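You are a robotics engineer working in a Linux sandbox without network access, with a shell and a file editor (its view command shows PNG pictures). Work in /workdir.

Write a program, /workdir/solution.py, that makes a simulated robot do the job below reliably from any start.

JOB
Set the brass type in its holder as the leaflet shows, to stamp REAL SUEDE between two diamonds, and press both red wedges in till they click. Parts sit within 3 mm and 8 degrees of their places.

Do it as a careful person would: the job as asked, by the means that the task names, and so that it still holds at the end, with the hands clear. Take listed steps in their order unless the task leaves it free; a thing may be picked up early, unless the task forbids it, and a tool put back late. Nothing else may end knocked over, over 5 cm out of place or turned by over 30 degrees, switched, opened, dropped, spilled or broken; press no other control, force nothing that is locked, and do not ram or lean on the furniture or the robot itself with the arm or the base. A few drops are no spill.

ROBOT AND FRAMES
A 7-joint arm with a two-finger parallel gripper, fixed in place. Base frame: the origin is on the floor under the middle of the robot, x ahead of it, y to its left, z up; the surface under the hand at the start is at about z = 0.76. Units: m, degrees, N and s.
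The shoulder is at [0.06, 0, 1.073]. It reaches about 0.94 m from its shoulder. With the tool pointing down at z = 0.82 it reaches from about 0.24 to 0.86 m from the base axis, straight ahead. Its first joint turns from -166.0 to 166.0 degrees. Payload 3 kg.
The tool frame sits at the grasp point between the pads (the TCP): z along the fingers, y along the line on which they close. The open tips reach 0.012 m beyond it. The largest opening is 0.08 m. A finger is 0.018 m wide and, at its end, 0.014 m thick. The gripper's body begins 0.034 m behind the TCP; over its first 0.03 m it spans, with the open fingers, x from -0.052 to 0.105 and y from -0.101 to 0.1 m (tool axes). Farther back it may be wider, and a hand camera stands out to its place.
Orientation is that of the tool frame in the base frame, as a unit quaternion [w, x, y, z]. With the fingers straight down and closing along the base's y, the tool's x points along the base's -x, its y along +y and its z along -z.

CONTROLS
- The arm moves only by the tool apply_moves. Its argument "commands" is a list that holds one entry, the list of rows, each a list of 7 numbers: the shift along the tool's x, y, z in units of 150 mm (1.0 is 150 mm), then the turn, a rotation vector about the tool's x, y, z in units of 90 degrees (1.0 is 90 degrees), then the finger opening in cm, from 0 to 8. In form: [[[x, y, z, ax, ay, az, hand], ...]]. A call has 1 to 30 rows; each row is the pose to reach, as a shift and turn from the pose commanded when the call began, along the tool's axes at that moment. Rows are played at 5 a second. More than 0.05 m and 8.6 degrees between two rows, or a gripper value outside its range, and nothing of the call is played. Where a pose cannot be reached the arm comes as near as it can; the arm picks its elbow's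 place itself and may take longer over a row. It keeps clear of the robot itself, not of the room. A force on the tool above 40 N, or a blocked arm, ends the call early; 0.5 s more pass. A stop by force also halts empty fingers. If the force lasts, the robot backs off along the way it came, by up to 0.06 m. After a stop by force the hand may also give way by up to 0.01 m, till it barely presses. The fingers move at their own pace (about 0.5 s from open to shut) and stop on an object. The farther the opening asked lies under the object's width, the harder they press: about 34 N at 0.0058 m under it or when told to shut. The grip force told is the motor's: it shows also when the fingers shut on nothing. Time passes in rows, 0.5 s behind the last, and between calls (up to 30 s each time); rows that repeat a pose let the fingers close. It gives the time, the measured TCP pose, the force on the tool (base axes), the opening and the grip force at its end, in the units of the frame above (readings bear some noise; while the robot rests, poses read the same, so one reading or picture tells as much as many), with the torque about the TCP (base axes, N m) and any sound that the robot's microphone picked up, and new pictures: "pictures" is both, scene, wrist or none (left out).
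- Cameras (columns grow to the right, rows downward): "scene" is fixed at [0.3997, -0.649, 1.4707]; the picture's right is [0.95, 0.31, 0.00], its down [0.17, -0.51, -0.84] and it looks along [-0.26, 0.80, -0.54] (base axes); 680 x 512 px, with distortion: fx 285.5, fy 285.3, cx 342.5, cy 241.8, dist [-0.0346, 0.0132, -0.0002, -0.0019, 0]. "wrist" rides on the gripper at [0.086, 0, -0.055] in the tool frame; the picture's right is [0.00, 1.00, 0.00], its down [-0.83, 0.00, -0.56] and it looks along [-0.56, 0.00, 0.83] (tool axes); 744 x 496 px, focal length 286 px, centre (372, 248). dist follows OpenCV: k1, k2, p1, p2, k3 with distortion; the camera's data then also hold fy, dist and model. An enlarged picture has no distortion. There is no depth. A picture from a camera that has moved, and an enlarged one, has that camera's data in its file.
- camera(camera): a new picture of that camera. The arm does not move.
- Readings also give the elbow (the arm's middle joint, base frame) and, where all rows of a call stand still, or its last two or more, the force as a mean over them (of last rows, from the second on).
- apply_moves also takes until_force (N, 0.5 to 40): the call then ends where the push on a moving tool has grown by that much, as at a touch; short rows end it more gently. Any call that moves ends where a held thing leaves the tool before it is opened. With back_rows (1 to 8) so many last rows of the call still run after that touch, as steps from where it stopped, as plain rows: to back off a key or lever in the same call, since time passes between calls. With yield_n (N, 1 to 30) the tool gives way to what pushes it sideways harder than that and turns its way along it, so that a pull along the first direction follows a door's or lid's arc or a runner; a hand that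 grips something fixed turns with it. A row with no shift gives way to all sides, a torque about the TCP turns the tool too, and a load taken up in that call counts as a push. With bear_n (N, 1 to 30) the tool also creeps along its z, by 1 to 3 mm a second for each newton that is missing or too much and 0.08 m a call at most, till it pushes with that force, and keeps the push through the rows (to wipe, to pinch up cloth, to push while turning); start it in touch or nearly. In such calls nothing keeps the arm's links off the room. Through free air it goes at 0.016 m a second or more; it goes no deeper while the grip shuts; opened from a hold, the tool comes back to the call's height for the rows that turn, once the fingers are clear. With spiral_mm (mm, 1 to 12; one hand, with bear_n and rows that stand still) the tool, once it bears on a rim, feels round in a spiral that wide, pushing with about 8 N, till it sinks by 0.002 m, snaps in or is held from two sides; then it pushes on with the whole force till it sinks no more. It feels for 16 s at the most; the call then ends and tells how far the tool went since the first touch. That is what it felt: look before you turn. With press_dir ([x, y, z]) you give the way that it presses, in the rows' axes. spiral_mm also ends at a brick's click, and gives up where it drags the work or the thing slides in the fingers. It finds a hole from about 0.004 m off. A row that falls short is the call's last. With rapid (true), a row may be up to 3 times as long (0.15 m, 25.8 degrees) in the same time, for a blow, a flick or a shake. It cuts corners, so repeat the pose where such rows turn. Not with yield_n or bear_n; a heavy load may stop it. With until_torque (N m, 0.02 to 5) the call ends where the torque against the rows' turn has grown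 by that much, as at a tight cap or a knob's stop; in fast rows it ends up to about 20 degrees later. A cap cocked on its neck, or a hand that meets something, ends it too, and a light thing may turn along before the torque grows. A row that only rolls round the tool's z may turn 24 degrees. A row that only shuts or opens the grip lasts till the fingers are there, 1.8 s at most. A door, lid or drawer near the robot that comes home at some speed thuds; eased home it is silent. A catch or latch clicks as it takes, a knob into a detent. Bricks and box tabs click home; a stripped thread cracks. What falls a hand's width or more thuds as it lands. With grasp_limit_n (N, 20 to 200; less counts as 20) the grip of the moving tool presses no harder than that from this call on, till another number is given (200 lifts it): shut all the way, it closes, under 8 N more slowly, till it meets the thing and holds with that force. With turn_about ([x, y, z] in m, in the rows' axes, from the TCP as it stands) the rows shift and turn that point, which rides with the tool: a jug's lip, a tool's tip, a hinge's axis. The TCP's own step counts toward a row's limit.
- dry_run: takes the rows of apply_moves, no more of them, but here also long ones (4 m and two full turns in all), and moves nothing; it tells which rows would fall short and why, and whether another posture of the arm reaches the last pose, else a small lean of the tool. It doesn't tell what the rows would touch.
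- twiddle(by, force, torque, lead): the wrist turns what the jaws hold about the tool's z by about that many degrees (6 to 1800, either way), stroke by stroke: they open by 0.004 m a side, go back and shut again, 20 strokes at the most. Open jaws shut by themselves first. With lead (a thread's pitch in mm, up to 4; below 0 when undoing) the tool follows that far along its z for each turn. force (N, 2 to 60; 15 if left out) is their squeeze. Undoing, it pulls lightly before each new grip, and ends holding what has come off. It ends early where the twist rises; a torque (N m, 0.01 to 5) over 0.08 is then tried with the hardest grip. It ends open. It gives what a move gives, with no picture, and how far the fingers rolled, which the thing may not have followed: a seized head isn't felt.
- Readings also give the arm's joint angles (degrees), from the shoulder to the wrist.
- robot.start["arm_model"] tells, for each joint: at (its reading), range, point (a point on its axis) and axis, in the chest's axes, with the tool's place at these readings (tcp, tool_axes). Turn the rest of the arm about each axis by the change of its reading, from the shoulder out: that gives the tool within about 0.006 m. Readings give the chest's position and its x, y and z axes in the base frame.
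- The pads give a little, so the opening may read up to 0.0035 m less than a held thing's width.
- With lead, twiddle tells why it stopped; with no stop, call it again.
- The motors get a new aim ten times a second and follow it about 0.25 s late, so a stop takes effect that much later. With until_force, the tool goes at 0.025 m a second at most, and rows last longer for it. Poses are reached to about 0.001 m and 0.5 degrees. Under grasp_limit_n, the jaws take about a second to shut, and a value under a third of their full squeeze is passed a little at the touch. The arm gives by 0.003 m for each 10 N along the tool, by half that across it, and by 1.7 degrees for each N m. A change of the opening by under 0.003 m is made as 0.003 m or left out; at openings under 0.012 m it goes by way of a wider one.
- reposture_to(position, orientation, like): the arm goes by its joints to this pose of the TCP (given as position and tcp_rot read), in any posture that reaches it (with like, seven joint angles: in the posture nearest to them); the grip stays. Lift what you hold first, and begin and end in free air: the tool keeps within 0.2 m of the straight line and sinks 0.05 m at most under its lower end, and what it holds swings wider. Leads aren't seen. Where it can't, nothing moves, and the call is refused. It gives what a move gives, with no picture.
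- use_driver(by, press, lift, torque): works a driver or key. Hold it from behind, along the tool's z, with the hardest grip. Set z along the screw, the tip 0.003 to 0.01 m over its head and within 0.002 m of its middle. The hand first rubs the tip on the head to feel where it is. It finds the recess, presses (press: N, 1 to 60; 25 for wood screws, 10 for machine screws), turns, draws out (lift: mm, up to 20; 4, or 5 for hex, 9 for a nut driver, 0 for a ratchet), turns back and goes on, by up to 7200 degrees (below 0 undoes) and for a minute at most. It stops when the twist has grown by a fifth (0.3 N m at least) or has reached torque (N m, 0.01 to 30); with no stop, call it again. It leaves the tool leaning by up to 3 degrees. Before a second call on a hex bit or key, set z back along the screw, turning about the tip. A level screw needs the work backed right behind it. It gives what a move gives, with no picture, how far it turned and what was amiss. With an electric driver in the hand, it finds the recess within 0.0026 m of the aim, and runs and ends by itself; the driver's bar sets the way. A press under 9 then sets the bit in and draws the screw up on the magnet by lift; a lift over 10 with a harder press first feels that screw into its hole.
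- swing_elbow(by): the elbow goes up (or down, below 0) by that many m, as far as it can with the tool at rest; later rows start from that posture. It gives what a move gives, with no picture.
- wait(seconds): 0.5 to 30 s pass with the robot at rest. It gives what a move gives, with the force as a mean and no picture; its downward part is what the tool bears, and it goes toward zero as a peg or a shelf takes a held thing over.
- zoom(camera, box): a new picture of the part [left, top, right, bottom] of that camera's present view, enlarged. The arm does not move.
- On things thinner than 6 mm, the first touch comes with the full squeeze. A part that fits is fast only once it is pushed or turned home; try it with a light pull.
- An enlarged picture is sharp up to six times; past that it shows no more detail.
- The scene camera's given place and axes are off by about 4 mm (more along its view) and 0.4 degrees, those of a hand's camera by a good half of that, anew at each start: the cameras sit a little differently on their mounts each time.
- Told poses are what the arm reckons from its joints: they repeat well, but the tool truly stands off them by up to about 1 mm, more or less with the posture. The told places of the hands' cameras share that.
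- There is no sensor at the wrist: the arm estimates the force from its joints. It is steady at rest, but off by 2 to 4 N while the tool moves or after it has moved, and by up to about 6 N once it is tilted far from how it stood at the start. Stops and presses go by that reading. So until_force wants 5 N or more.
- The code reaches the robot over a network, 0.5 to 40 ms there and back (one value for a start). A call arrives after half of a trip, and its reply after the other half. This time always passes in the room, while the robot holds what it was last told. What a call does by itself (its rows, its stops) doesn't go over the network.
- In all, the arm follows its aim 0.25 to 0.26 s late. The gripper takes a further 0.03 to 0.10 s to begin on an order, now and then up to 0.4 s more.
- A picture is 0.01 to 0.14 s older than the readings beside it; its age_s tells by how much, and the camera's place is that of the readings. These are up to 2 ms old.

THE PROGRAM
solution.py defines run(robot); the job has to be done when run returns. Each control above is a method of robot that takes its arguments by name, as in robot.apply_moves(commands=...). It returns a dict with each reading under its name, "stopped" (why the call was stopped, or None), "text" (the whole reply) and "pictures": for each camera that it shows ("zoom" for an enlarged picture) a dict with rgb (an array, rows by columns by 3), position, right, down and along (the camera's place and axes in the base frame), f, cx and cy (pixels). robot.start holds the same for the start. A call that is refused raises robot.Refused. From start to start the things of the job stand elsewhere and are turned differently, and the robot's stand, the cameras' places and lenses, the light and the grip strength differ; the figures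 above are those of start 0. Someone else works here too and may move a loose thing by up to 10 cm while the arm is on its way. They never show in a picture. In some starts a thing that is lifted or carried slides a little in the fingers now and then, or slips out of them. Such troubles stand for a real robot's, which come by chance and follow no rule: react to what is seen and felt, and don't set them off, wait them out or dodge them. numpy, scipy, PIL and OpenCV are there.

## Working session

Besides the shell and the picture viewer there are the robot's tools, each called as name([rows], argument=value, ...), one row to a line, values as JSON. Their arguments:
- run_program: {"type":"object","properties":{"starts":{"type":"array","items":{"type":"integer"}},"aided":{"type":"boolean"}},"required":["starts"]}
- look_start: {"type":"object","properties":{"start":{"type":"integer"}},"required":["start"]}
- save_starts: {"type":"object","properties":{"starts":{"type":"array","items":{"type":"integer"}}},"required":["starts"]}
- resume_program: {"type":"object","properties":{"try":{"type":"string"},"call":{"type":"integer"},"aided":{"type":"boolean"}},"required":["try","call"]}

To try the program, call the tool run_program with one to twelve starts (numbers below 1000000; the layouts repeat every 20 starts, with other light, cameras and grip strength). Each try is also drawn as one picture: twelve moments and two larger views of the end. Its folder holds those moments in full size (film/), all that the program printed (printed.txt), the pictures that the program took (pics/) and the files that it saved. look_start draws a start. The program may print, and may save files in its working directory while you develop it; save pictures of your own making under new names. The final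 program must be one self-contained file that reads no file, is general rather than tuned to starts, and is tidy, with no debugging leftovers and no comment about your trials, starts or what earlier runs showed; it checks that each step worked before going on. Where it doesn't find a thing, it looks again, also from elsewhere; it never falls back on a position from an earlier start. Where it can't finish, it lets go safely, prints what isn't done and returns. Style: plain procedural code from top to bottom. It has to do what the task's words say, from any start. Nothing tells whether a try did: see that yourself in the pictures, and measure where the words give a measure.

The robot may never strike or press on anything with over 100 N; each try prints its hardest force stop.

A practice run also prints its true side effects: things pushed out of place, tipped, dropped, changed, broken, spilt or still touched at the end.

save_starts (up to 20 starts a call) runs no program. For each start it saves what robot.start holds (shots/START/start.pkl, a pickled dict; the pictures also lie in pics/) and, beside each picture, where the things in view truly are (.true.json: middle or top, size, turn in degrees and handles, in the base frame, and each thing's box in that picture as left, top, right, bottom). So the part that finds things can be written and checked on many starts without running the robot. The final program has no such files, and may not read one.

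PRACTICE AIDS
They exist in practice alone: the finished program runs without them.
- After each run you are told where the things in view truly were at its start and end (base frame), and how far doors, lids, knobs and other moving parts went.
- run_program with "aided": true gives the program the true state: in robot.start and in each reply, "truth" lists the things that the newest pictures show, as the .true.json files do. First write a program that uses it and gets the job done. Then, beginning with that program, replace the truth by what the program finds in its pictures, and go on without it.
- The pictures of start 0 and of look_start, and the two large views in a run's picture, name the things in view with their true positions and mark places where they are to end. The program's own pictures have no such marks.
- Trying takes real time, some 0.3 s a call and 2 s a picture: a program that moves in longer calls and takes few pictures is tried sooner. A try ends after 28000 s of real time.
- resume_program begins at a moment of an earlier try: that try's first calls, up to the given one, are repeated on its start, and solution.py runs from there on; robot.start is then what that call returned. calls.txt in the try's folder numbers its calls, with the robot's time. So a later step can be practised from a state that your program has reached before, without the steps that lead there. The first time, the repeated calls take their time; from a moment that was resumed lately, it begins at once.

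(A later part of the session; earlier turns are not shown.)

```bash
cd /workdir && cat src/a_geom.py src/b_models.py src/c_robot.py
```

```text
"""Sets brass type in its holder to stamp REAL SUEDE between two diamonds.

Lengths are in mm and angles in degrees; only the calls to the robot use its own units.
A pose is a pair (axes, origin). The holder's frame has x along the channel to the right,
y away from the handle, and its origin under the channel's middle, on the board.
"""
from functools import lru_cache
from itertools import product

import cv2
import numpy as np
from scipy import ndimage
from scipy.optimize import least_squares
from scipy.spatial import ConvexHull
from scipy.spatial.transform import Rotation

X, Y, Z = np.eye(3)


# ---------------------------------------------------------------- geometry

def turn(axis, degrees):
    return Rotation.from_rotvec(np.asarray(axis, float) * degrees, degrees=True).as_matrix()


def wrap(degrees):
    return (degrees + 180) % 360 - 180


def heading(v):
    return float(np.degrees(np.arctan2(v[1], v[0])))


def unit(v):
    return v / np.maximum(np.linalg.norm(v, axis=-1, keepdims=True), 1e-9)


def to_world(pose, points):
    return np.asarray(points, float) @ pose[0].T + pose[1]


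def to_local(pose, points):
    return (np.asarray(points, float) - pose[1]) @ pose[0]


def compose(outer, inner):
    return outer[0] @ inner[0], to_world(outer, inner[1])


def inverse(pose):
    return pose[0].T, -pose[1] @ pose[0]


def nudged(pose, step, axes=np.eye(3)):
    """The pose shifted by step[:3] and turned about its origin by step[3:], both along axes."""
    return turn(axes @ step[3:], 1) @ pose[0], pose[1] + axes @ step[:3]


def solid(corners):
    """A convex body: its corners, face planes, and edges with the two faces that meet there."""
    corners = np.array(corners, float)
    planes = np.unique(ConvexHull(corners).equations.round(5) + 0.0, axis=0)
    on = np.abs(corners @ planes[:, :3].T + planes[:, 3]) < 0.02
    edges = [(a, b, *np.flatnonzero(on[a] & on[b])[:2]) for a in range(len(corners))
             for b in range(a) if (on[a] & on[b]).sum() >= 2]
    return {"corners": corners, "planes": planes, "edges": np.array(edges)}


def box(xs, ys, zs):
    return solid([(x, y, z) for x in xs for y in ys for z in zs])


def tapered(wide, deep, high, foot_high, foot_in):
    """A block about its middle, drawn in on all sides at its foot."""
    rings = ((high / 2, 0), (foot_high - high / 2, 0), (-high / 2, foot_in))
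    return solid([(i * (wide / 2 - d), j * (deep / 2 - d), z)
                  for z, d in rings for i in (-1, 1) for j in (-1, 1)])


def wire(ends):
    """Bare edges, each from one of the points to the next, that hide nothing."""
    return {"corners": np.array(ends, float), "planes": np.array([[0, 0, 0, 1.0]]),
            "edges": np.array([(k, k + 1, 0, 0) for k in range(0, len(ends), 2)])}


def placed(body, pose):
    normals = body["planes"][:, :3] @ pose[0].T
    planes = np.c_[normals, body["planes"][:, 3] - normals @ pose[1]]
    return {"corners": to_world(pose, body["corners"]), "planes": planes, "edges": body["edges"]}


def clearance(body, points):
    """How far each point is outside the body, at least; below 0 inside."""
    return (points @ body["planes"][:, :3].T + body["planes"][:, 3]).max(-1)


def hidden(bodies, eye, points):
    """Which points lie behind one of the bodies as seen from the eye."""
    out = np.zeros(len(points), bool)
    for body in bodies:
        start = body["planes"][:, :3] @ eye + body["planes"][:, 3] + 0.03
        rate = (points - eye) @ body["planes"][:, :3].T
        at = -start / np.where(np.abs(rate) < 1e-9, 1e-9, rate)
        enter = np.where(rate < 0, at, 0).max(1)
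        leave = np.where(rate >= 0, at, 1).min(1)
        out |= enter < np.minimum(leave, 1)
    return out


# ---------------------------------------------------------------- pictures

def make_view(picture, mount=np.zeros(6)):
    """A picture with its camera's pose, corrected by the measured error of the camera's mount."""
    axes = Rotation.from_matrix(np.c_[picture["right"], picture["down"], picture["along"]]).as_matrix()
    told = axes, np.array(picture["position"], float) * 1000
    image = cv2.GaussianBlur(np.asarray(picture["rgb"], np.float32), (0, 0), 0.8)
    return {"told": told, "pose": nudged(told, mount, axes), "image": image, "f": picture["f"],
            "centre": np.array([picture["cx"], picture["cy"]]) - 0.5}


def project(view, points):
    local = to_local(view["pose"], points)
    return view["centre"] + view["f"] * local[..., :2] / np.maximum(local[..., 2:], 1)


def on_level(view, pixels, z):
    """Where the rays through these pixels meet the level z."""
    flat = (np.asarray(pixels, float) - view["centre"]) / view["f"]
    rays = np.concatenate([flat, np.ones_like(flat[..., :1])], -1) @ view["pose"][0].T
    eye = view["pose"][1]
    return eye + rays * (z - eye[2]) / np.minimum(rays[..., 2:], -1e-3)


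def in_picture(view, pixels, margin=0):
    size = np.array(view["image"].shape[1::-1])
    return ((pixels >= margin) & (pixels <= size - 1 - margin)).all(-1)


def pixels_per_mm(view, point):
    return view["f"] / max(to_local(view["pose"], point)[2], 1)


def sample(image, pixels):
    flat = np.asarray(pixels, np.float32).reshape(pixels.shape[0], -1, 2)
    values = cv2.remap(image, flat, None, cv2.INTER_LINEAR, borderMode=cv2.BORDER_REPLICATE)
    return values.reshape(pixels.shape[:-1] + image.shape[2:])


def plane_grid(pose, xs, ys, z=0.0):
    return to_world(pose, np.stack([*np.meshgrid(xs, ys), np.full((len(ys), len(xs)), z)], -1))


# ---------------------------------------------------------------- fitting bodies to edges

def edge_samples(view, bodies, pose, screens, spacing):
    """Points on the visible edges of the bodies and the edges' directions, in the bodies' frame."""
    eye = to_local(pose, view["pose"][1])
    points, tangents = [np.zeros((0, 3))], [np.zeros((0, 3))]
    for body in bodies:
        facing = body["planes"][:, :3] @ eye + body["planes"][:, 3] > 0
        for a, b, left, right in body["edges"]:
            if facing[left] or facing[right]:
                ends = body["corners"][[a, b]]
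                length = np.linalg.norm(np.diff(project(view, to_world(pose, ends)), axis=0))
                count = int(min(length / spacing, 600))
                points.append(ends[0] + np.outer((np.arange(count) + 0.5) / max(count, 1), ends[1] - ends[0]))
                tangents.append(np.tile(unit(ends[1] - ends[0]), (count, 1)))
    points, tangents = np.vstack(points), np.vstack(tangents)
    world = to_world(pose, points)
    seen = in_picture(view, project(view, world), 4) & ~hidden(bodies, eye, points)
    seen &= ~hidden(screens, view["pose"][1], world)
    return points[seen], tangents[seen]


def edge_profiles(view, points, tangents, reach):
    """The contrast across each edge point, up to reach pixels either side, and its peaks."""
    pixels = project(view, points)
    along = unit(project(view, points + 0.1 * tangents) - pixels)
    normals = along[:, ::-1] * [1, -1]
    across = np.arange(-reach - 2, reach + 3)
    grid = (pixels[:, None, None] + across[:, None, None] * normals[:, None, None]
            + np.arange(-2, 3)[:, None] * along[:, None, None])
    colour = sample(view["image"], grid).mean(2)
    slope = np.linalg.norm(colour[:, 2:] - colour[:, :-2], axis=-1)
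    before, here, after = slope[:, :-2], slope[:, 1:-1], slope[:, 2:]
    contrast = here / (colour[:, 2:-2].mean(-1) + 40)
    strength = np.where((here >= before) & (here > after), contrast ** 2 / (contrast ** 2 + 0.07 ** 2), 0)
    offset = across[2:-2] + np.clip(0.5 * (after - before) / np.maximum(2 * here - before - after, 1e-6), -1, 1)
    return pixels, normals, offset, strength


def fit(views, bodies, pose, spread, search=None, screens=(), axes=np.eye(3), spacing=7):
    """Moves the bodies till their edges lie on the pictures' edges.

    spread tells how far the pose may be off in each of its six freedoms (along axes); search lists
    steps that are tried first. Returns the pose, the share of edge that was found, and the matches.
    """
    spread = np.maximum(np.array(spread, float), 1e-3)
    moved = np.zeros(6)
    share, matches = 0.0, []
    for steps in ([search] if search is not None else []) + [None, None]:
        rows = []
        for view in views:
            points, tangents = edge_samples(view, bodies, pose, screens, spacing)
            if len(points) < 6:
                continue
            world = to_world(pose, points)
            pixels, normals = edge_profiles(view, world, tangents @ pose[0].T, 0)[:2]
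            slopes = np.stack([((project(view, to_world(nudged(pose, 0.01 * d, axes), points)) - pixels)
                                * normals).sum(1) * 100 for d in np.eye(6)], 1)
            rows.append((view, points, world, tangents @ pose[0].T, slopes))
        if not rows:
            return pose, 0.0, []
        slopes = np.vstack([row[4] for row in rows])
        shifts = np.zeros((1, len(slopes))) if steps is None else steps @ slopes.T
        reach = int(min(np.abs(shifts).max(), 150)) + 6
        pixels, normals, offset, strength = (np.vstack(part) for part in zip(
            *[edge_profiles(view, world, tangents, reach) for view, _, world, tangents, _ in rows]))
        every = np.arange(len(slopes))
        step, gate = np.zeros(6), 1.5
        if steps is not None:
            grain = [np.diff(np.unique(column)).min() if np.ptp(column) else 0 for column in steps.T]
            gate = max(1.5, 0.4 * np.median(np.linalg.norm(slopes * grain, axis=1)))
            wide = np.arange(-int(2 * gate), int(2 * gate) + 1)
            soft = np.max([ndimage.shift(strength, (0, k), order=0) * np.exp(-0.5 * (k / gate) ** 2)
                           for k in wide], 0)
            index = np.clip(np.rint(shifts).astype(int) + reach, 0, 2 * reach)
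            step = steps[soft[every, index].sum(1).argmax()].copy()
        for gate in (gate * 1.3, gate, 1.2, 1.0, 1.0):
            weight = strength * np.exp(-0.5 * ((offset - (slopes @ step)[:, None]) / gate) ** 2)
            best = weight.argmax(1)
            weight, found = weight[every, best], offset[every, best]
            step = np.linalg.solve(slopes.T @ (slopes * weight[:, None]) + np.diag(spread ** -2.0),
                                   slopes.T @ (weight * found) - moved / spread ** 2)
        pose, moved, share = nudged(pose, step, axes), moved + step, float(weight.mean())
        cuts = np.cumsum([len(row[1]) for row in rows])[:-1]
        matches = list(zip([row[0] for row in rows], [row[1] for row in rows],
                           np.split(pixels + found[:, None] * normals, cuts),
                           np.split(normals, cuts), np.split(weight, cuts)))
    return pose, share, matches


def lattice(*ranges):
    """All steps that combine the six given (limit, count of steps to either side); 0 fixes a freedom."""
    values = [np.linspace(-r[0], r[0], 2 * r[1] + 1) if r else [0.0] for r in ranges]
    return np.stack(np.meshgrid(*values), -1).reshape(-1, 6)


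# ---------------------------------------------------------------- shapes of the things and of the hand

BOARD_HALF, BOARD_THICK = (310.0, 105.0), 9.0
HOLDER_HALF, HOLDER_TOP, FLOOR = (105.0, 29.9), 24.0, 14.0
CHANNEL_HALF, CHAMFER = (89.6, 8.33), 1.2
HOLDER = [box((-CHANNEL_HALF[0], CHANNEL_HALF[0]), (-CHANNEL_HALF[1], CHANNEL_HALF[1]), (0, FLOOR))]
for side in (-1, 1):
    walls = [((outer, 0), (outer, HOLDER_TOP), (inner + CHAMFER, HOLDER_TOP), (inner, HOLDER_TOP - CHAMFER), (inner, 0))
             for outer, inner in zip(HOLDER_HALF, CHANNEL_HALF)]
    HOLDER.append(solid([(side * x, y * CHANNEL_HALF[1], z) for y in (-1, 1) for x, z in walls[0]]))
    HOLDER.append(solid([(x * HOLDER_HALF[0], side * y, z) for x in (-1, 1) for y, z in walls[1]]))
HOLDER_BLOCK = box((-HOLDER_HALF[0], HOLDER_HALF[0]), (-HOLDER_HALF[1], HOLDER_HALF[1]), (0, HOLDER_TOP))
HANDLE = box((-8, 8), (-113, -HOLDER_HALF[1]), (3, 21))
BOARD = box((-BOARD_HALF[0], BOARD_HALF[0]), (-BOARD_HALF[1], BOARD_HALF[1]), (-BOARD_THICK, 0))

BENCH = box((-900, 900), (-900, 900), (-60, -BOARD_THICK))
LEAFLET_WIDE, LEAFLET_DEEP, LEAFLET_HIGH = 420.0, 196.0, 265.0

# Outlines of the mirrored letters as seen from above, in tenths of a mm; a bar begins a hole.
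GLYPHS = {
    "diamond": "0,55 -40,0 0,-55 40,0",
    "A": "-6,60 -48,-60 -30,-60 -18,-27 18,-27 30,-60 48,-60 6,60 | 0,25 10,-7 -10,-7",
    "B": "-25,50 -34,40 -36,26 -31,12 -22,4 -38,-5 -45,-15 -48,-28 -45,-40 -37,-50 -21,-58 -3,-60 48,-60 48,60 "
         "6,60 -12,57 | -21,-20 -9,-11 23,-9 23,-39 -10,-39 -21,-31 | -8,35 0,39 23,40 23,11 4,11 -5,14 -11,26",
    "D": "48,60 7,60 -18,55 -35,40 -45,21 -48,0 -45,-21 -35,-40 -18,-55 7,-60 48,-60 | "
         "29,39 8,39 -5,36 -17,29 -25,16 -28,0 -25,-16 -17,-29 -5,-36 8,-39 29,-39",
    "E": "-46,60 -46,39 19,39 19,10 -44,10 -44,-10 19,-10 19,-40 -48,-40 -48,-60 48,-60 48,60",
    "F": "-48,60 -48,40 16,40 16,13 -48,13 -48,-7 16,-7 16,-60 48,-60 48,60",
    "L": "48,60 19,60 19,-40 -48,-40 -48,-60 48,-60",
    "O": "0,60 -19,56 -35,43 -45,23 -48,0 -45,-23 -35,-43 -19,-56 0,-60 19,-56 35,-43 45,-23 48,0 45,23 35,43 "
         "19,56 | 0,40 13,37 25,24 31,0 25,-24 13,-37 0,-40 -13,-37 -25,-24 -31,0 -25,24 -13,37",
    "P": "-36,49 -45,38 -48,23 -45,10 -35,-1 -18,-9 21,-11 21,-60 48,-60 48,60 -1,60 -20,57 | "
         "21,39 21,9 -7,10 -19,19 -20,29 -13,37 -2,39",
    "R": "48,60 0,59 -13,50 -21,39 -24,23 -18,6 -8,-4 -18,-15 -48,-60 -22,-60 2,-23 10,-15 26,-11 26,-60 48,-60 | "
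         "3,36 11,40 26,40 26,10 9,11 1,16 -2,27",
    "S": "-41,51 -41,26 -21,37 -3,40 14,37 19,29 9,18 -37,-5 -48,-26 -44,-41 -33,-52 -20,-58 -2,-60 24,-58 46,-49 "
         "46,-21 31,-32 12,-40 -9,-39 -20,-30 -10,-16 36,7 48,27 44,41 33,51 14,59 -14,59",
    "U": "-48,60 -48,-14 -45,-32 -35,-47 -19,-57 0,-60 19,-57 35,-47 45,-32 48,-14 48,60 28,60 28,-16 25,-28 "
         "15,-37 0,-40 -15,-37 -25,-28 -28,-16 -28,60"}
OUTLINES = {name: [np.array([point.split(",") for point in loop.split()], float) / 10 for loop in text.split("|")]
            for name, text in GLYPHS.items()}
FACE, RELIEF = 12.2, 1.15

# A piece's frame is at its middle, z toward its face; "type" is a piece of type that has not been read.
SIZES = {"spacer": np.array([12, 16, 19.0]), "wedge": np.array([16, 16, 20.4]), "type": np.array([12, 16, 22.0])}
SHAPES = {"spacer": [tapered(*SIZES["spacer"], 1.5, 1.0)], "wedge": [tapered(*SIZES["wedge"], 7.0, 2.0)],
          "type": [tapered(*SIZES["type"], 1.5, 1.0), box((-5.7, 5.7), (-7.7, 7.7), (10.99, 11.06))]}
for name, loops in OUTLINES.items():
    SIZES[name] = SIZES["type"]
    SHAPES[name] = SHAPES["type"] + [wire([(*end, FACE) for loop in loops
                                           for k in range(len(loop)) for end in (loop[k - 1], loop[k])])]

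BOXES = {name: box((-wide / 2, wide / 2), (-deep / 2, deep / 2),
                   (-high / 2, high / 2 if name in ("spacer", "wedge") else FACE))
         for name, (wide, deep, high) in SIZES.items()}
ALIKE = {"diamond": (0, 180), "spacer": (0, 180), "wedge": (0, 90, 180, 270)}

# The row from right to left as the leaflet has it, and the middle of each piece's place in the holder.
ROW = ["wedge", "diamond"] + ["spacer" if letter == " " else letter for letter in "REAL SUEDE"] + ["diamond", "wedge"]
PITCHES = np.array([SIZES[name][0] + (0.4 if name == "wedge" else 0.2) for name in ROW])
SLOTS = [np.array([x, 0, FLOOR + SIZES[name][2] / 2])
         for name, x in zip(ROW, PITCHES.sum() / 2 - PITCHES.cumsum() + PITCHES / 2)]

TIP, PAD_HALF = 12.0, 9.1
CAMERA = (Rotation.from_matrix([[0, -0.8269, -0.5624], [1, 0, 0], [0, -0.5624, 0.8269]]).as_matrix(),
          np.array([85.7, 0.0, -54.9]))


def pad_outline(opening):
    """The edges of the two black pads that the hand's camera sees, in the tool's frame."""
    lines = [(9.0, 9.35, -4.4), (9.0, 9.35, 8.9), (7.5, 1.5, 10.95), (7.5, 9.0, 10.95), (-8.5, 1.0, -5.4),
             (-8.5, 7.5, -5.4), (9.0, 2.0, -5.4), (9.0, 8.0, -5.4), (-7.5, 8.15, -5.4), (8.0, 8.15, -5.4)]
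    return wire([(x, side * (opening / 2 + y), z) for side in (-1, 1) for x, y, z in lines])


@lru_cache(maxsize=None)
def finger_bodies(opening):
    """Both fingers as convex bodies in the tool's frame."""
    sections = (((0, -5.5), (14.5, -5.5), (0, TIP), (14.5, TIP)),
                ((7, -5.5), (15.5, -5.5), (18, -22), (26.5, -22)),
                ((11.5, -22), (26.5, -22), (11.5, -35), (26.5, -35)))
    return [solid([(x, side * (opening / 2 + y), z) for x in (-half, half) for y, z in section])
            for side in (-1, 1) for section, half in zip(sections, (PAD_HALF, 10.5, 10.5))]


PALM = solid([(x, y, z) for y in (-103, 103) for half, z in ((20, -33.5), (32, -102)) for x in (-half, half)])
HAND = [PALM, box((-53, -28), (-22, 22), (-82, -41)),
        solid([(x, y, z) for y in (-14, 14) for x, z in ((92, -46), (109, -68), (88, -83), (72, -61))]),
        solid([(x, y, z) for y in (-6, 6) for x, z in ((78, -66), (82, -76), (25, -88), (25, -100))]),
        box((-38, 38), (-103, 103), (-150, -100))]
HAND_POINTS = np.vstack([np.linspace(body["corners"][a], body["corners"][b], 12) for body in HAND
                         for a in range(len(body["corners"])) for b in range(a)])

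SHOULDER = np.array([60, 0, 1073.0])
UPPER_ARM, FOREARM = 327.0, 440.0
WRIST_MIDDLE, WRIST_PLAY = 45.0, 155.0


# ---------------------------------------------------------------- the arm and its camera

class GiveUp(Exception):
    """The job cannot be carried on."""


def tool_axes(yaw, pitch=0.0):
    """Fingers down, the camera looking along yaw; a pitch above 0 raises the camera's side."""
    return turn(Z, yaw) @ np.diag([-1.0, 1.0, -1.0]) @ turn(Y, pitch)


def note_reading(job, reading, loaded=False):
    """Keeps a reading. Rows count from the last aim, which is taken anew where the tool is off it."""
    w, x, y, z = reading["tcp_rot"]
    axes = Rotation.from_quat([x, y, z, w]).as_matrix()
    job["tool"] = axes, np.array(reading["position"], float) * 1000
    job["width"] = reading["width"] * 1000
    job["reading"] = reading
    off_axes, off_place = compose(inverse(job["aim"]), job["tool"])
    astray = np.linalg.norm(off_place) > 1.2 or Rotation.from_matrix(off_axes).magnitude() > np.radians(0.7)
    if reading["stopped"] or (astray and not loaded):
        job["aim"] = job["tool"]
        job["yaw"] += wrap(heading(axes[:, 1]) - 90 - job["yaw"])
        job["pitch"] = float(np.degrees(np.arctan2(axes[2, 0], -axes[2, 2])))


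def stance(job):
    """Where the tool is aimed: (position, yaw, pitch)."""
    return job["aim"][1], job["yaw"], job["pitch"]


def pose_of(stop):
    return tool_axes(stop[1], stop[2]), np.asarray(stop[0], float)


def between(start, stop, pace):
    """Evenly spaced stances after start, up to stop, at most pace mm and 7.5 degrees apart."""
    first, last = np.r_[start], np.r_[stop]
    count = int(max(np.linalg.norm((last - first)[:3]) / pace, np.linalg.norm((last - first)[3:]) / 7.5)) + 1
    return [(row[:3], row[3], row[4]) for row in np.linspace(first, last, count + 1)[1:]]


def rows_to(job, path):
    back = inverse(job["aim"])
    return [[*(shift / 150).tolist(), *(Rotation.from_matrix(axes).as_rotvec(degrees=True) / 90).tolist(),
             job["opening"] / 10] for axes, shift in (compose(back, pose_of(stop)) for stop in path)]


def follow(job, stops, pace=30, loaded=False, **options):
    """Takes the tool through the stances, pausing at each. Tells whether nothing stopped it."""
    path = []
    for start, stop in zip([stance(job)] + stops, stops):
        path += path[-1:] + between(start, stop, pace)
    for first in range(0, len(path), 30):
        part = path[first:first + 30]
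        reading = job["robot"].apply_moves(commands=[rows_to(job, part)], **options)
        job["aim"], (job["yaw"], job["pitch"]) = pose_of(part[-1]), part[-1][1:]
        note_reading(job, reading, loaded or first + 30 < len(path))
        if reading["stopped"]:
            return False
    return True


def go(job, position, yaw=None, pitch=None, **options):
    stop = position, job["yaw"] if yaw is None else yaw, job["pitch"] if pitch is None else pitch
    return follow(job, [stop], **options)


def set_fingers(job, opening, rows=3, loaded=False, **options):
    job["opening"] = opening
    reading = job["robot"].apply_moves(commands=[rows_to(job, [stance(job)] * rows)], **options)
    note_reading(job, reading, loaded)


def look(job, points=None, margin=0.0):
    """A picture from the hand: the whole view, or enlarged so that it just holds the points."""
    if points is not None:
        lens = job["lens"]
        eye = compose(job["tool"], CAMERA)
        wide = dict(lens, pose=nudged(eye, job["mount"], eye[0]))
        size = np.array(lens["image"].shape[1::-1], float)
        pixels = np.clip(project(wide, points) + 0.5, 0, size)
        span = np.ptp(pixels, axis=0) + 2 * margin * pixels_per_mm(wide, np.mean(points, 0))
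        half = size / 2 * max((span / size).max(), 1 / 6)
        if half[0] < 0.48 * size[0]:
            middle = np.clip((pixels.min(0) + pixels.max(0)) / 2, half, size - half)
            reply = job["robot"].zoom(camera="wrist", box=np.r_[middle - half, middle + half].round(2).tolist())
            return make_view(reply["pictures"]["zoom"], job["mount"])
    return make_view(job["robot"].camera(camera="wrist")["pictures"]["wrist"], job["mount"])


def tool_in(view):
    """The tool's pose when this picture was taken."""
    return compose(view["told"], inverse(CAMERA))


def screens_in(job, view):
    """The parts of the hand that hide things in this picture."""
    return [placed(body, tool_in(view)) for body in finger_bodies(round(job["width"], 1)) + [PALM]]
```

```bash
cd /workdir && cat src/d_site.py src/e_pieces.py
```

```text
# ---------------------------------------------------------------- finding the holder and the room around it

BENCH_LEVEL = 760.0
LOOKOUT_HEIGHT, SURVEY_HEIGHT, REACH = 430.0, 330.0, 860.0
WOOD = 190, 175, 135
CELL, ROOM_LOW, ROOM_HIGH = 4.0, np.array([-600, -360, -12.0]), np.array([600, 360, 300.0])


def tints(image):
    """Yellowness and brightness, in a form that a camera's exposure and colour cast only shift."""
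    green, blue = np.log(image[..., 1] + 10), np.log(image[..., 2] + 10)
    return np.dstack([green - blue, 0.6 * green]).astype(np.float32)


def best_match(view, xs, ys, patches, bodies, height):
    """The pose at which a wide picture looks most like a thing, and how much so.

    The thing is given as coloured patches (xs, ys, colour) at a height over the board, and as bodies.
    """
    xs, ys = np.arange(*xs, 3.0), np.arange(*ys, 3.0)
    pattern = np.zeros((len(ys), len(xs), 3), np.float32)
    for (left, right), (near, far), colour in patches:
        pattern[np.ix_((ys > near) & (ys < far), (xs > left) & (xs < right))] = colour
    pattern = tints(cv2.GaussianBlur(pattern, (0, 0), 1))
    image, span = tints(view["image"]), np.arange(-540, 541, 3.0)
    middle = on_level(view, view["centre"] * [1, 0.7], BENCH_LEVEL + BOARD_THICK)
    guesses = []
    for yaw in range(0, 360, 4):
        frame = turn(Z, yaw), middle
        grid = plane_grid(frame, span, span, height)
        pixels = project(view, grid)
        scores = cv2.matchTemplate(sample(image, pixels), pattern, cv2.TM_CCOEFF_NORMED)
        usable = ndimage.binary_erosion(in_picture(view, pixels), iterations=12)
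        usable &= np.hypot(grid[..., 0], grid[..., 1]) < REACH
        scores *= usable[(ys < 0).sum():, (xs < 0).sum():][:scores.shape[0], :scores.shape[1]]
        row, column = np.unravel_index(scores.argmax(), scores.shape)
        guesses.append((scores.max(), (frame[0], to_world(frame, [span[column] - xs[0], span[row] - ys[0], 0]))))
    fitted = []
    for score, pose in sorted(guesses, key=lambda guess: -guess[0])[:25]:
        pose, share, _ = fit([view], bodies, pose, (5, 5, 0, 0, 0, 3),
                             lattice((6, 3), (6, 3), 0, 0, 0, (2, 4)), axes=pose[0], spacing=3)
        fitted.append((pose, score + share))
    return max(fitted, key=lambda guess: guess[1])


def about(half):
    return [(-h, h) for h in half]


def holder_corners(pose):
    return to_world(pose, np.vstack([body["corners"] for body in HOLDER]))


def yaw_near(yaw, position):
    """The same direction as yaw, counted so that the wrist is as far as can be from its stops."""
    middle = heading(position - SHOULDER) + WRIST_MIDDLE
    return middle + wrap(yaw - middle)


def find_holder(job):
    """Looks down from high up, from one side after another, till a close look confirms the holder."""
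    patches = [(*about((999, 999)), WOOD), (*about(HOLDER_HALF), (175, 190, 210)),
               (*about(CHANNEL_HALF), (120, 130, 145)), ((-8, 8), (-113, -45), (100, 75, 65))]
    top = BENCH_LEVEL + LOOKOUT_HEIGHT
    go(job, np.r_[job["aim"][1][:2], top])
    first = heading(job["aim"][1])
    for swing, radius in ((0, 360), (-30, 400), (30, 400), (0, 500), (70, 400), (35, 400), (-20, 400), (-70, 400)):
        bearing = np.clip(first + swing, -150, 150)
        go(job, turn(Z, bearing) @ [radius, 0, top], bearing, 0)
        pose, score = best_match(look(job), (-126, 127), (-126, 46), patches, HOLDER + [HANDLE], HOLDER_TOP - 4)
        if score < 0.8:
            continue
        above = to_world(pose, [0, -20, SURVEY_HEIGHT])
        go(job, above, yaw_near(heading(pose[0][:, 1]), above))
        view = look(job, holder_corners(pose), 25)
        pose, share, _ = fit([view], HOLDER, pose, (8, 8, 5, 0, 0, 2),
                             lattice((14, 10), (14, 10), 0, 0, 0, (1.5, 2)), axes=pose[0])
        if share > 0.45:
            job["holder"] = pose
            return
    raise GiveUp("the holder was not found")


def calibrate(job):
    """Measures how the camera sits on its mount, from its own pads and three views of the holder."""
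    holder, pads, sights = job["holder"], [], []
    ahead = yaw_near(heading(holder[0][:, 1]), holder[1])
    go(job, to_world(holder, [0, -20, 120]), ahead)
    for opening in (24, 80):
        set_fingers(job, opening, 5)
        outline = pad_outline(job["width"])
        view = look(job, to_world(job["tool"], outline["corners"]), 10)
        tool = tool_in(view)
        matches = fit([view], [outline], tool, (4, 4, 4, 0, 0, 0), lattice((9, 13), (9, 13), (9, 13), 0, 0, 0),
                      axes=tool[0], spacing=4)[2]
        pads += [(tool, 3, match) for match in matches]
    for swing, forward in ((-75, -20), (0, 20), (85, -20)):
        go(job, to_world(holder, [0, 0, 120]) + forward * turn(Z, ahead + swing)[:, 0], ahead + swing)
        view = look(job, holder_corners(holder), 12)
        sights += fit([view], HOLDER, holder, (6, 6, 6, 0.5, 0.5, 1), lattice((12, 12), (12, 12), (10, 8), 0, 0, 0),
                      screens_in(job, view))[2]

    def misses(errors):
        moved, out = nudged(holder, np.r_[errors[6:9], 0, 0, errors[9]]), []
        for pose, weight, (view, points, pixels, normals, trust) in pads + [(moved, 1, s) for s in sights]:
            mounted = dict(view, pose=nudged(view["told"], errors[:6], view["told"][0]))
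            across = ((project(mounted, to_world(pose, points)) - pixels) * normals).sum(1)
            out.append(weight * across * np.sqrt(trust) / pixels_per_mm(view, pose[1]))
        return np.concatenate(out)

    result = least_squares(misses, np.zeros(10), loss="soft_l1", f_scale=0.3)
    job["mount"] = result.x[:6]
    job["holder"] = nudged(holder, np.r_[result.x[6:9], 0, 0, result.x[9]])
    return float(np.sqrt(np.mean(result.fun ** 2)))


def find_board(job):
    """Finds the board under the holder, and its colour in this light."""
    holder = job["holder"]
    go(job, to_world(holder, [0, -60, SURVEY_HEIGHT]), yaw_near(heading(holder[0][:, 1]), holder[1]))
    view = look(job)
    patches = [(*about((999, 999)), (120, 140, 175)), (*about(BOARD_HALF), WOOD)]
    axes, origin = best_match(view, (-330, 331), (-126, 127), patches, [BOARD], 0)[0]
    axes = axes if axes[:, 0] @ holder[0][:, 0] > 0 else turn(Z, 180) @ axes
    board, share, _ = fit([view], [BOARD], (axes, np.r_[origin[:2], holder[1][2]]), (3, 3, 0, 0, 0, 1),
                          lattice((3, 3), (3, 3), 0, 0, 0, 0), [placed(body, holder) for body in HOLDER], axes)
    if share < 0.25:
        raise GiveUp("the board was not found")
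    job["board"] = board
    grid = plane_grid(board, np.arange(-280, 280, 5.0), np.arange(-90, 20, 5.0))
    job["wood"] = np.median(sample(view["image"], project(view, grid)), axis=(0, 1))


def stereo_heights(board, view, partner, ground):
    """How high over the board the surface is that the view shows in front of each of the ground points."""
    eye, other = to_local(board, [view["pose"][1], partner["pose"][1]])
    frame = compose(board, (turn(Z, heading(other - eye)), eye * [1, 1, 0]))
    grain, span = 1.5, np.arange(-540, 541, 1.5)
    grid = plane_grid(frame, span, span)
    pair = [sample(v["image"], project(v, grid)).astype(np.uint8) for v in (view, partner)]
    matcher = cv2.StereoSGBM_create(-16, 96, 5, P1=600, P2=3600, disp12MaxDiff=1, uniquenessRatio=8,
                                    speckleWindowSize=100, speckleRange=1)
    shift = matcher.compute(*pair) / 16
    heights = np.where(shift > -15, eye[2] * shift / (shift + np.linalg.norm(other - eye) / grain), np.nan)
    at = (to_local(frame, ground) - span[0]) / grain
    return ndimage.map_coordinates(heights, [at[..., 1], at[..., 0]], order=0, cval=np.nan)


def surface_points(board, view, partners):
    """Points, in the board's frame, on whose height two pairs of pictures with crossed baselines agree."""
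    wide, high = view["image"].shape[1::-1]
    pixels = np.stack(np.meshgrid(np.arange(8, wide - 8, 1.5), np.arange(4, 0.78 * high, 1.5)), -1)
    ground = on_level(view, pixels, board[1][2])
    first, second = (stereo_heights(board, view, partner, ground) for partner in partners)
    sure = np.abs(first - second) < 10
    eye, ground = to_local(board, view["pose"][1]), to_local(board, ground[sure])
    return ground + (first + second)[sure, None] / 2 / eye[2] * (eye - ground)


def leaflet_body(points):
    """The tent of the leaflet, completed from the points on its front panel."""
    panel = points[(points[:, 2] > 110) & (points[:, 2] < 215)]
    for limit in (40, 15, 6, 4):
        if len(panel) < 300:
            return []
        rows = np.c_[panel[:, :2], np.ones(len(panel))]
        plane = np.linalg.lstsq(rows, panel[:, 2], rcond=None)[0]
        slope = np.linalg.norm(plane[:2])
        panel = panel[np.abs(rows @ plane - panel[:, 2]) < limit * np.hypot(1, slope)]
    if slope < 1:
        return []
    axes = turn(Z, heading(plane) - 90)
    ends = np.percentile(panel @ axes[:, 0], [0.5, 99.5])
    near = ends[np.abs(ends).argmin()]
    front, ridge = (np.array([-BOARD_THICK, LEAFLET_HIGH - BOARD_THICK]) - plane[2]) / slope
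    section = (front, -BOARD_THICK), (ridge, LEAFLET_HIGH - BOARD_THICK), (front + LEAFLET_DEEP, -BOARD_THICK)
    return [solid([axes @ (x, y, z) for x in (near, near + np.sign(near) * LEAFLET_WIDE) for y, z in section])]


def map_obstacles(job, points):
    """Tabulates, in the board's frame, the distance to all that stands up around the board."""
    shape = ((ROOM_HIGH - ROOM_LOW) / CELL).astype(int)
    cells = np.rint((points - ROOM_LOW) / CELL).astype(int)
    beside = (np.abs(points[:, :2]) > np.add(BOARD_HALF, 8)).any(1)
    keep = ((cells >= 0) & (cells < shape)).all(1) & (points[:, 2] > 26) & beside
    tops = np.full(shape[:2], -1)
    np.maximum.at(tops, tuple(cells[keep, :2].T), cells[keep, 2])
    tops = ndimage.median_filter(ndimage.grey_closing(tops, 5), 3)
    filled = np.arange(shape[2]) <= tops[..., None]
    leaflet = leaflet_body(points[keep])
    centres = np.moveaxis(np.indices(shape, np.float32), 0, -1) * CELL + ROOM_LOW.astype(np.float32)
    for body in leaflet:
        filled |= np.array([clearance(body, sheet) < CELL / 2 for sheet in centres])
    filled[0, 0, 0] = True
    job["distances"] = ndimage.distance_transform_edt(~filled, CELL).astype(np.float32)
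    job["leaflet"] = [placed(body, job["board"]) for body in leaflet]


def scan_room(job):
    """Takes stereo pictures along the board, from above everything, and maps the obstacles."""
    board, points = job["board"], []
    for x in (0, -250, 250):
        views = []
        for dx, dy in ((0, -50), (0, 0), (50, 0)):
            place = to_world(board, [x + dx, dy - 10, SURVEY_HEIGHT])
            go(job, place, yaw_near(heading(board[0][:, 1]), place))
            views.append(look(job))
        points.append(surface_points(board, views[1], views[::2]))
    map_obstacles(job, np.vstack(points))


# ---------------------------------------------------------------- seeing the pieces

STANDING, RESTS = np.eye(3), (turn(X, 180), turn(X, 90), turn(Y, 90))
PLAUSIBLE, CERTAIN = 0.55, 1.1


def furniture(job):
    return [placed(body, job["holder"]) for body in HOLDER + [HANDLE]]


def body_of(piece):
    return placed(BOXES[piece["name"]], piece["pose"])


def pieces_but(job, left_out=None):
    """The loose pieces and those that are set, each with its name and pose."""
    in_row = [{"name": name, "pose": compose(job["holder"], pose)} for name, pose in zip(ROW, job["set"])]
    return in_row + [piece for piece in job["loose"] if piece is not left_out]


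def colour_cues(job, view):
    """Two maps from -1 to 1: how brassy and how red each pixel is, next to the board's wood."""
    red, green, blue = np.moveaxis(np.log((view["image"] + 8) / (job["wood"] + 8)), -1, 0)
    brassy = np.clip((np.minimum(green - blue, red - blue) - 0.2) / 0.12, -1, 1)
    ruddy = np.clip((np.minimum(red - green, 0.85 - (green - blue)) - 0.4) / 0.15, -1, 1)
    return np.minimum(brassy, -ruddy).astype(np.float32), ruddy.astype(np.float32)


def covered(view, bodies, margin=0.0):
    """The pixels that the bodies take up, with a margin in mm."""
    mask = np.zeros(view["image"].shape[:2], np.uint8)
    for body in bodies:
        if (to_local(view["pose"], body["corners"])[:, 2] > 5).all():
            hull = cv2.convexHull(np.rint(project(view, body["corners"])).astype(np.int32))
            cv2.fillConvexPoly(mask, hull, 1)
            cv2.polylines(mask, [hull], True, 1, 1 + int(2 * margin * pixels_per_mm(view, body["corners"][0])))
    return mask > 0


def levels_under(job, point):
    """The heights, over the board, of the surfaces that a piece at this point may rest on."""
    on_board = np.abs(to_local(job["board"], point)[:2]) - BOARD_HALF
    x, y = np.abs(to_local(job["holder"], point)[:2])
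    levels = [-BOARD_THICK] if on_board.max() > 2 else []
    if on_board.max() < 3 and max(x - HOLDER_HALF[0], y - HOLDER_HALF[1]) > 2:
        levels.append(0.0)
    if max(x - HOLDER_HALF[0], y - HOLDER_HALF[1]) < 3:
        levels.append(HOLDER_TOP)
    if x < CHANNEL_HALF[0] and y < 5:
        levels.append(FLOOR)
    if x < CHANNEL_HALF[0] and y < 11 and job["set"]:
        levels.append(FLOOR + SIZES["type"][2] / 2 + FACE)
    return levels


@lru_cache(maxsize=None)
def face_pattern(name, grain):
    """A type's face out to 12 mm from its middle: the letter 1, the dark ground 0, at grain mm per pixel."""
    half = round(12 / grain)
    fine = np.zeros(((2 * half + 1) * 8,) * 2, np.uint8)
    cv2.fillPoly(fine, [np.rint((loop / grain + half + 0.5) * 8 - 0.5).astype(np.int32) for loop in OUTLINES[name]], 1)
    coarse = cv2.resize(fine.astype(np.float32), None, fx=1 / 8, fy=1 / 8, interpolation=cv2.INTER_AREA)
    return cv2.GaussianBlur(coarse, (0, 0), 0.7)


def read_face(view, pose, reach, turns, grain):
    """The letter that fits best within reach of the pose's face, after one of the turns: (match, name, pose)."""
    best = -1.0, "type", pose
    play, half = round(reach / grain), round(12 / grain)
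    for angle in turns:
        frame = pose[0] @ turn(Z, angle), pose[1]
        eye = to_local(frame, view["pose"][1])
        parallax = np.clip(RELIEF * eye[:2] / max(eye[2] - FACE, 1), -3, 3)
        low, high = np.rint((parallax + np.outer([-1, 1], [5.2, 7.2])) / grain).astype(int)
        xs, ys = (np.arange(first - play, last + play + 1) * grain for first, last in zip(low, high))
        face = np.ascontiguousarray(sample(view["image"], project(view, plane_grid(frame, xs, ys, FACE)))[..., 1])
        for name in GLYPHS:
            pattern = face_pattern(name, grain)[half + low[1]:half + high[1] + 1, half + low[0]:half + high[0] + 1]
            _, match, _, at = cv2.minMaxLoc(cv2.matchTemplate(face, pattern, cv2.TM_CCOEFF_NORMED))
            if match > best[0]:
                best = match, name, (frame[0], to_world(frame, np.r_[np.subtract(at, play) * grain, 0]))
    return best


def standing_letter(job, view, point, screens):
    """The upright type near a point at the height of its middle: (match, name, pose)."""
    match, name, pose = read_face(view, (np.eye(3), point), 13, np.arange(0, 360, 7.5), 0.5)
    if match < 0.6:
        return match, name, pose
    pose = fit([view], SHAPES[name], pose, (1, 1, 0, 0, 0, 4), lattice((0.6, 2), (0.6, 2), 0, 0, 0, (4.5, 3)),
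               screens, spacing=3)[0]
    return read_face(view, pose, 0.6, (0, 180), 0.2)


def plain_piece(view, cue, name, axes, point, screens, floor):
    """Fits a piece, resting with these axes but for its yaw, to colour and edges: (score, pose)."""
    scale = min(1.0, 2.0 / pixels_per_mm(view, point))
    half = int(30 * scale * pixels_per_mm(view, point))
    offsets = np.arange(-half, half + 1) / scale
    middle = project(view, point)
    patch = sample(cue, middle + np.stack(np.meshgrid(offsets, offsets), -1))
    found, lying = [], abs(axes[2, 2]) < 0.5
    for yaw in np.arange(0, 360 if lying else 180, 7.5):
        corners = to_world((turn(Z, yaw) @ axes, point), SHAPES[name][0]["corners"])
        corners[:, 2] = np.maximum(corners[:, 2], floor)
        size = int(0.62 * half)
        shape = np.zeros((2 * size + 1, 2 * size + 1), np.float32)
        outline = np.rint(((project(view, corners) - middle) * scale + size) * 16).astype(np.int32)
        cv2.fillConvexPoly(shape, cv2.convexHull(outline), 1, shift=4)
        _, total, _, at = cv2.minMaxLoc(cv2.matchTemplate(patch, shape, cv2.TM_CCORR))
        overlap = (total + shape.sum()) / (shape.sum() + max(shape.sum(), np.maximum(patch, 0).sum()))
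        found.append((total, yaw, middle + (np.array(at) + size - half) / scale, overlap))
    ray = unit(point - view["pose"][1])
    search = lattice((2.5 / max(-ray[2], 0.35), 6), (2, 4), 0, 0, 0, (6, 3))
    best = -1.0, None
    for _, yaw, pixel, overlap in sorted(found, key=lambda entry: -entry[0])[:4]:
        for flip in (0, 180) if lying else (0,):
            pose = turn(Z, yaw + flip) @ axes, on_level(view, pixel, point[2])
            pose, share, matches = fit([view], SHAPES[name], pose, (3, 1.5, 0.2, 0, 0, 5), search, screens,
                                       turn(Z, heading(ray)), 4)
            length = sum(len(match[1]) for match in matches) * 4 / pixels_per_mm(view, point)
            score = 0.3 + (share - 0.3) * np.sqrt(length / 100) + 0.5 * overlap
            if score > best[0]:
                best = score, pose
    return best


def identify(job, view, pixel, others):
    """The piece that shows at a pixel, as its name, pose and how well that fits; or None."""
    base = job["holder"][1][2]
    hand, solids = screens_in(job, view), [body_of(piece) for piece in others]
    screens = furniture(job) + solids + hand
    levels = {level for z in (0, 35) for dx, dy in ((0, 0), (6, 6), (6, -6), (-6, 6), (-6, -6))
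              for level in levels_under(job, on_level(view, pixel, base + z) + [dx, dy, 0])}
    found = []

    def offer(score, name, pose, level):
        apart = all(np.linalg.norm(pose[1] - other["pose"][1]) > 9 for other in others)
        if apart and level in levels_under(job, pose[1]):
            found.append({"name": name, "pose": pose, "level": level, "score": score})

    for level in levels:
        match, name, pose = standing_letter(job, view, on_level(view, pixel, base + level + 11), screens)
        if match > 0.8:
            pose, share, _ = fit([view], SHAPES[name], pose, (0.5, 0.5, 0.1, 0, 0, 1), None, screens, spacing=3)
            if share > 0.45:
                offer(match + share, name, pose, level)
    if not found:
        brassy, ruddy = colour_cues(job, view)
        is_red = sample(ruddy, pixel[None])[0] > sample(brassy, pixel[None])[0]
        cue = np.where(covered(view, solids + hand + furniture(job)[-1:]), np.float32(0), ruddy if is_red else brassy)
        for level in levels:
            for name in ("wedge",) if is_red else ("spacer", "type"):
                for axes in (STANDING, *RESTS)[name == "type":4 - is_red]:
                    point = on_level(view, pixel, base + level + np.abs(axes[2]) @ SIZES[name] / 2)
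                    score, pose = plain_piece(view, cue, name, axes, point, screens,
                                              base + (HOLDER_TOP if level == FLOOR else level))
                    offer(score, name, pose, level)
    return max(found, key=lambda piece: piece["score"], default=None)


def unexplained(job, view, pieces, margin=2.5):
    """The middles of brassy or red patches that none of the pieces accounts for, largest first."""
    known = [body_of(piece) for piece in pieces] + furniture(job)[-1:] + screens_in(job, view)
    mask = (np.maximum(*colour_cues(job, view)) > 0.7) & ~covered(view, known, margin)
    labels, count = ndimage.label(ndimage.binary_opening(mask))
    depth, spots = ndimage.distance_transform_edt(mask), []
    for label, area in enumerate(np.bincount(labels.ravel())[1:], 1):
        pixel = np.array(np.unravel_index(np.where(labels == label, depth, 0).argmax(), mask.shape)[::-1], float)
        point = on_level(view, pixel, job["holder"][1][2] + 8)
        area /= pixels_per_mm(view, point) ** 2
        if 11 < area < 1500 and not hidden(job["leaflet"], view["pose"][1], point[None])[0]:
            spots.append((area, point))
    return [point for _, point in sorted(spots, key=lambda spot: -spot[0])]


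def note_new_pieces(job, view, wanted, held=()):
    """Takes a closer look at whatever the view shows in the wanted region that is not yet known."""
    count, tried = len(job["loose"]), []
    close = view
    for _ in range(30):
        known = pieces_but(job) + list(held)
        spots = [spot for spot in unexplained(job, view, known)
                 if wanted(spot) and all(np.linalg.norm(spot - other) > 7 for other in tried)]
        if not spots:
            break
        sharpest = 6 * job["lens"]["f"] / to_local(view["pose"], spots[0])[2]
        scale = pixels_per_mm(close, spots[0])
        if scale < min(0.9 * sharpest, 4) or not in_picture(close, project(close, spots[0]), 22 * scale):
            close = look(job, spots[:1], 28)
        piece = identify(job, close, project(close, spots[0]), known)
        if piece and piece["score"] > PLAUSIBLE:
            job["loose"].append(piece)
        else:
            tried.append(spots[0])
    return len(job["loose"]) > count
```

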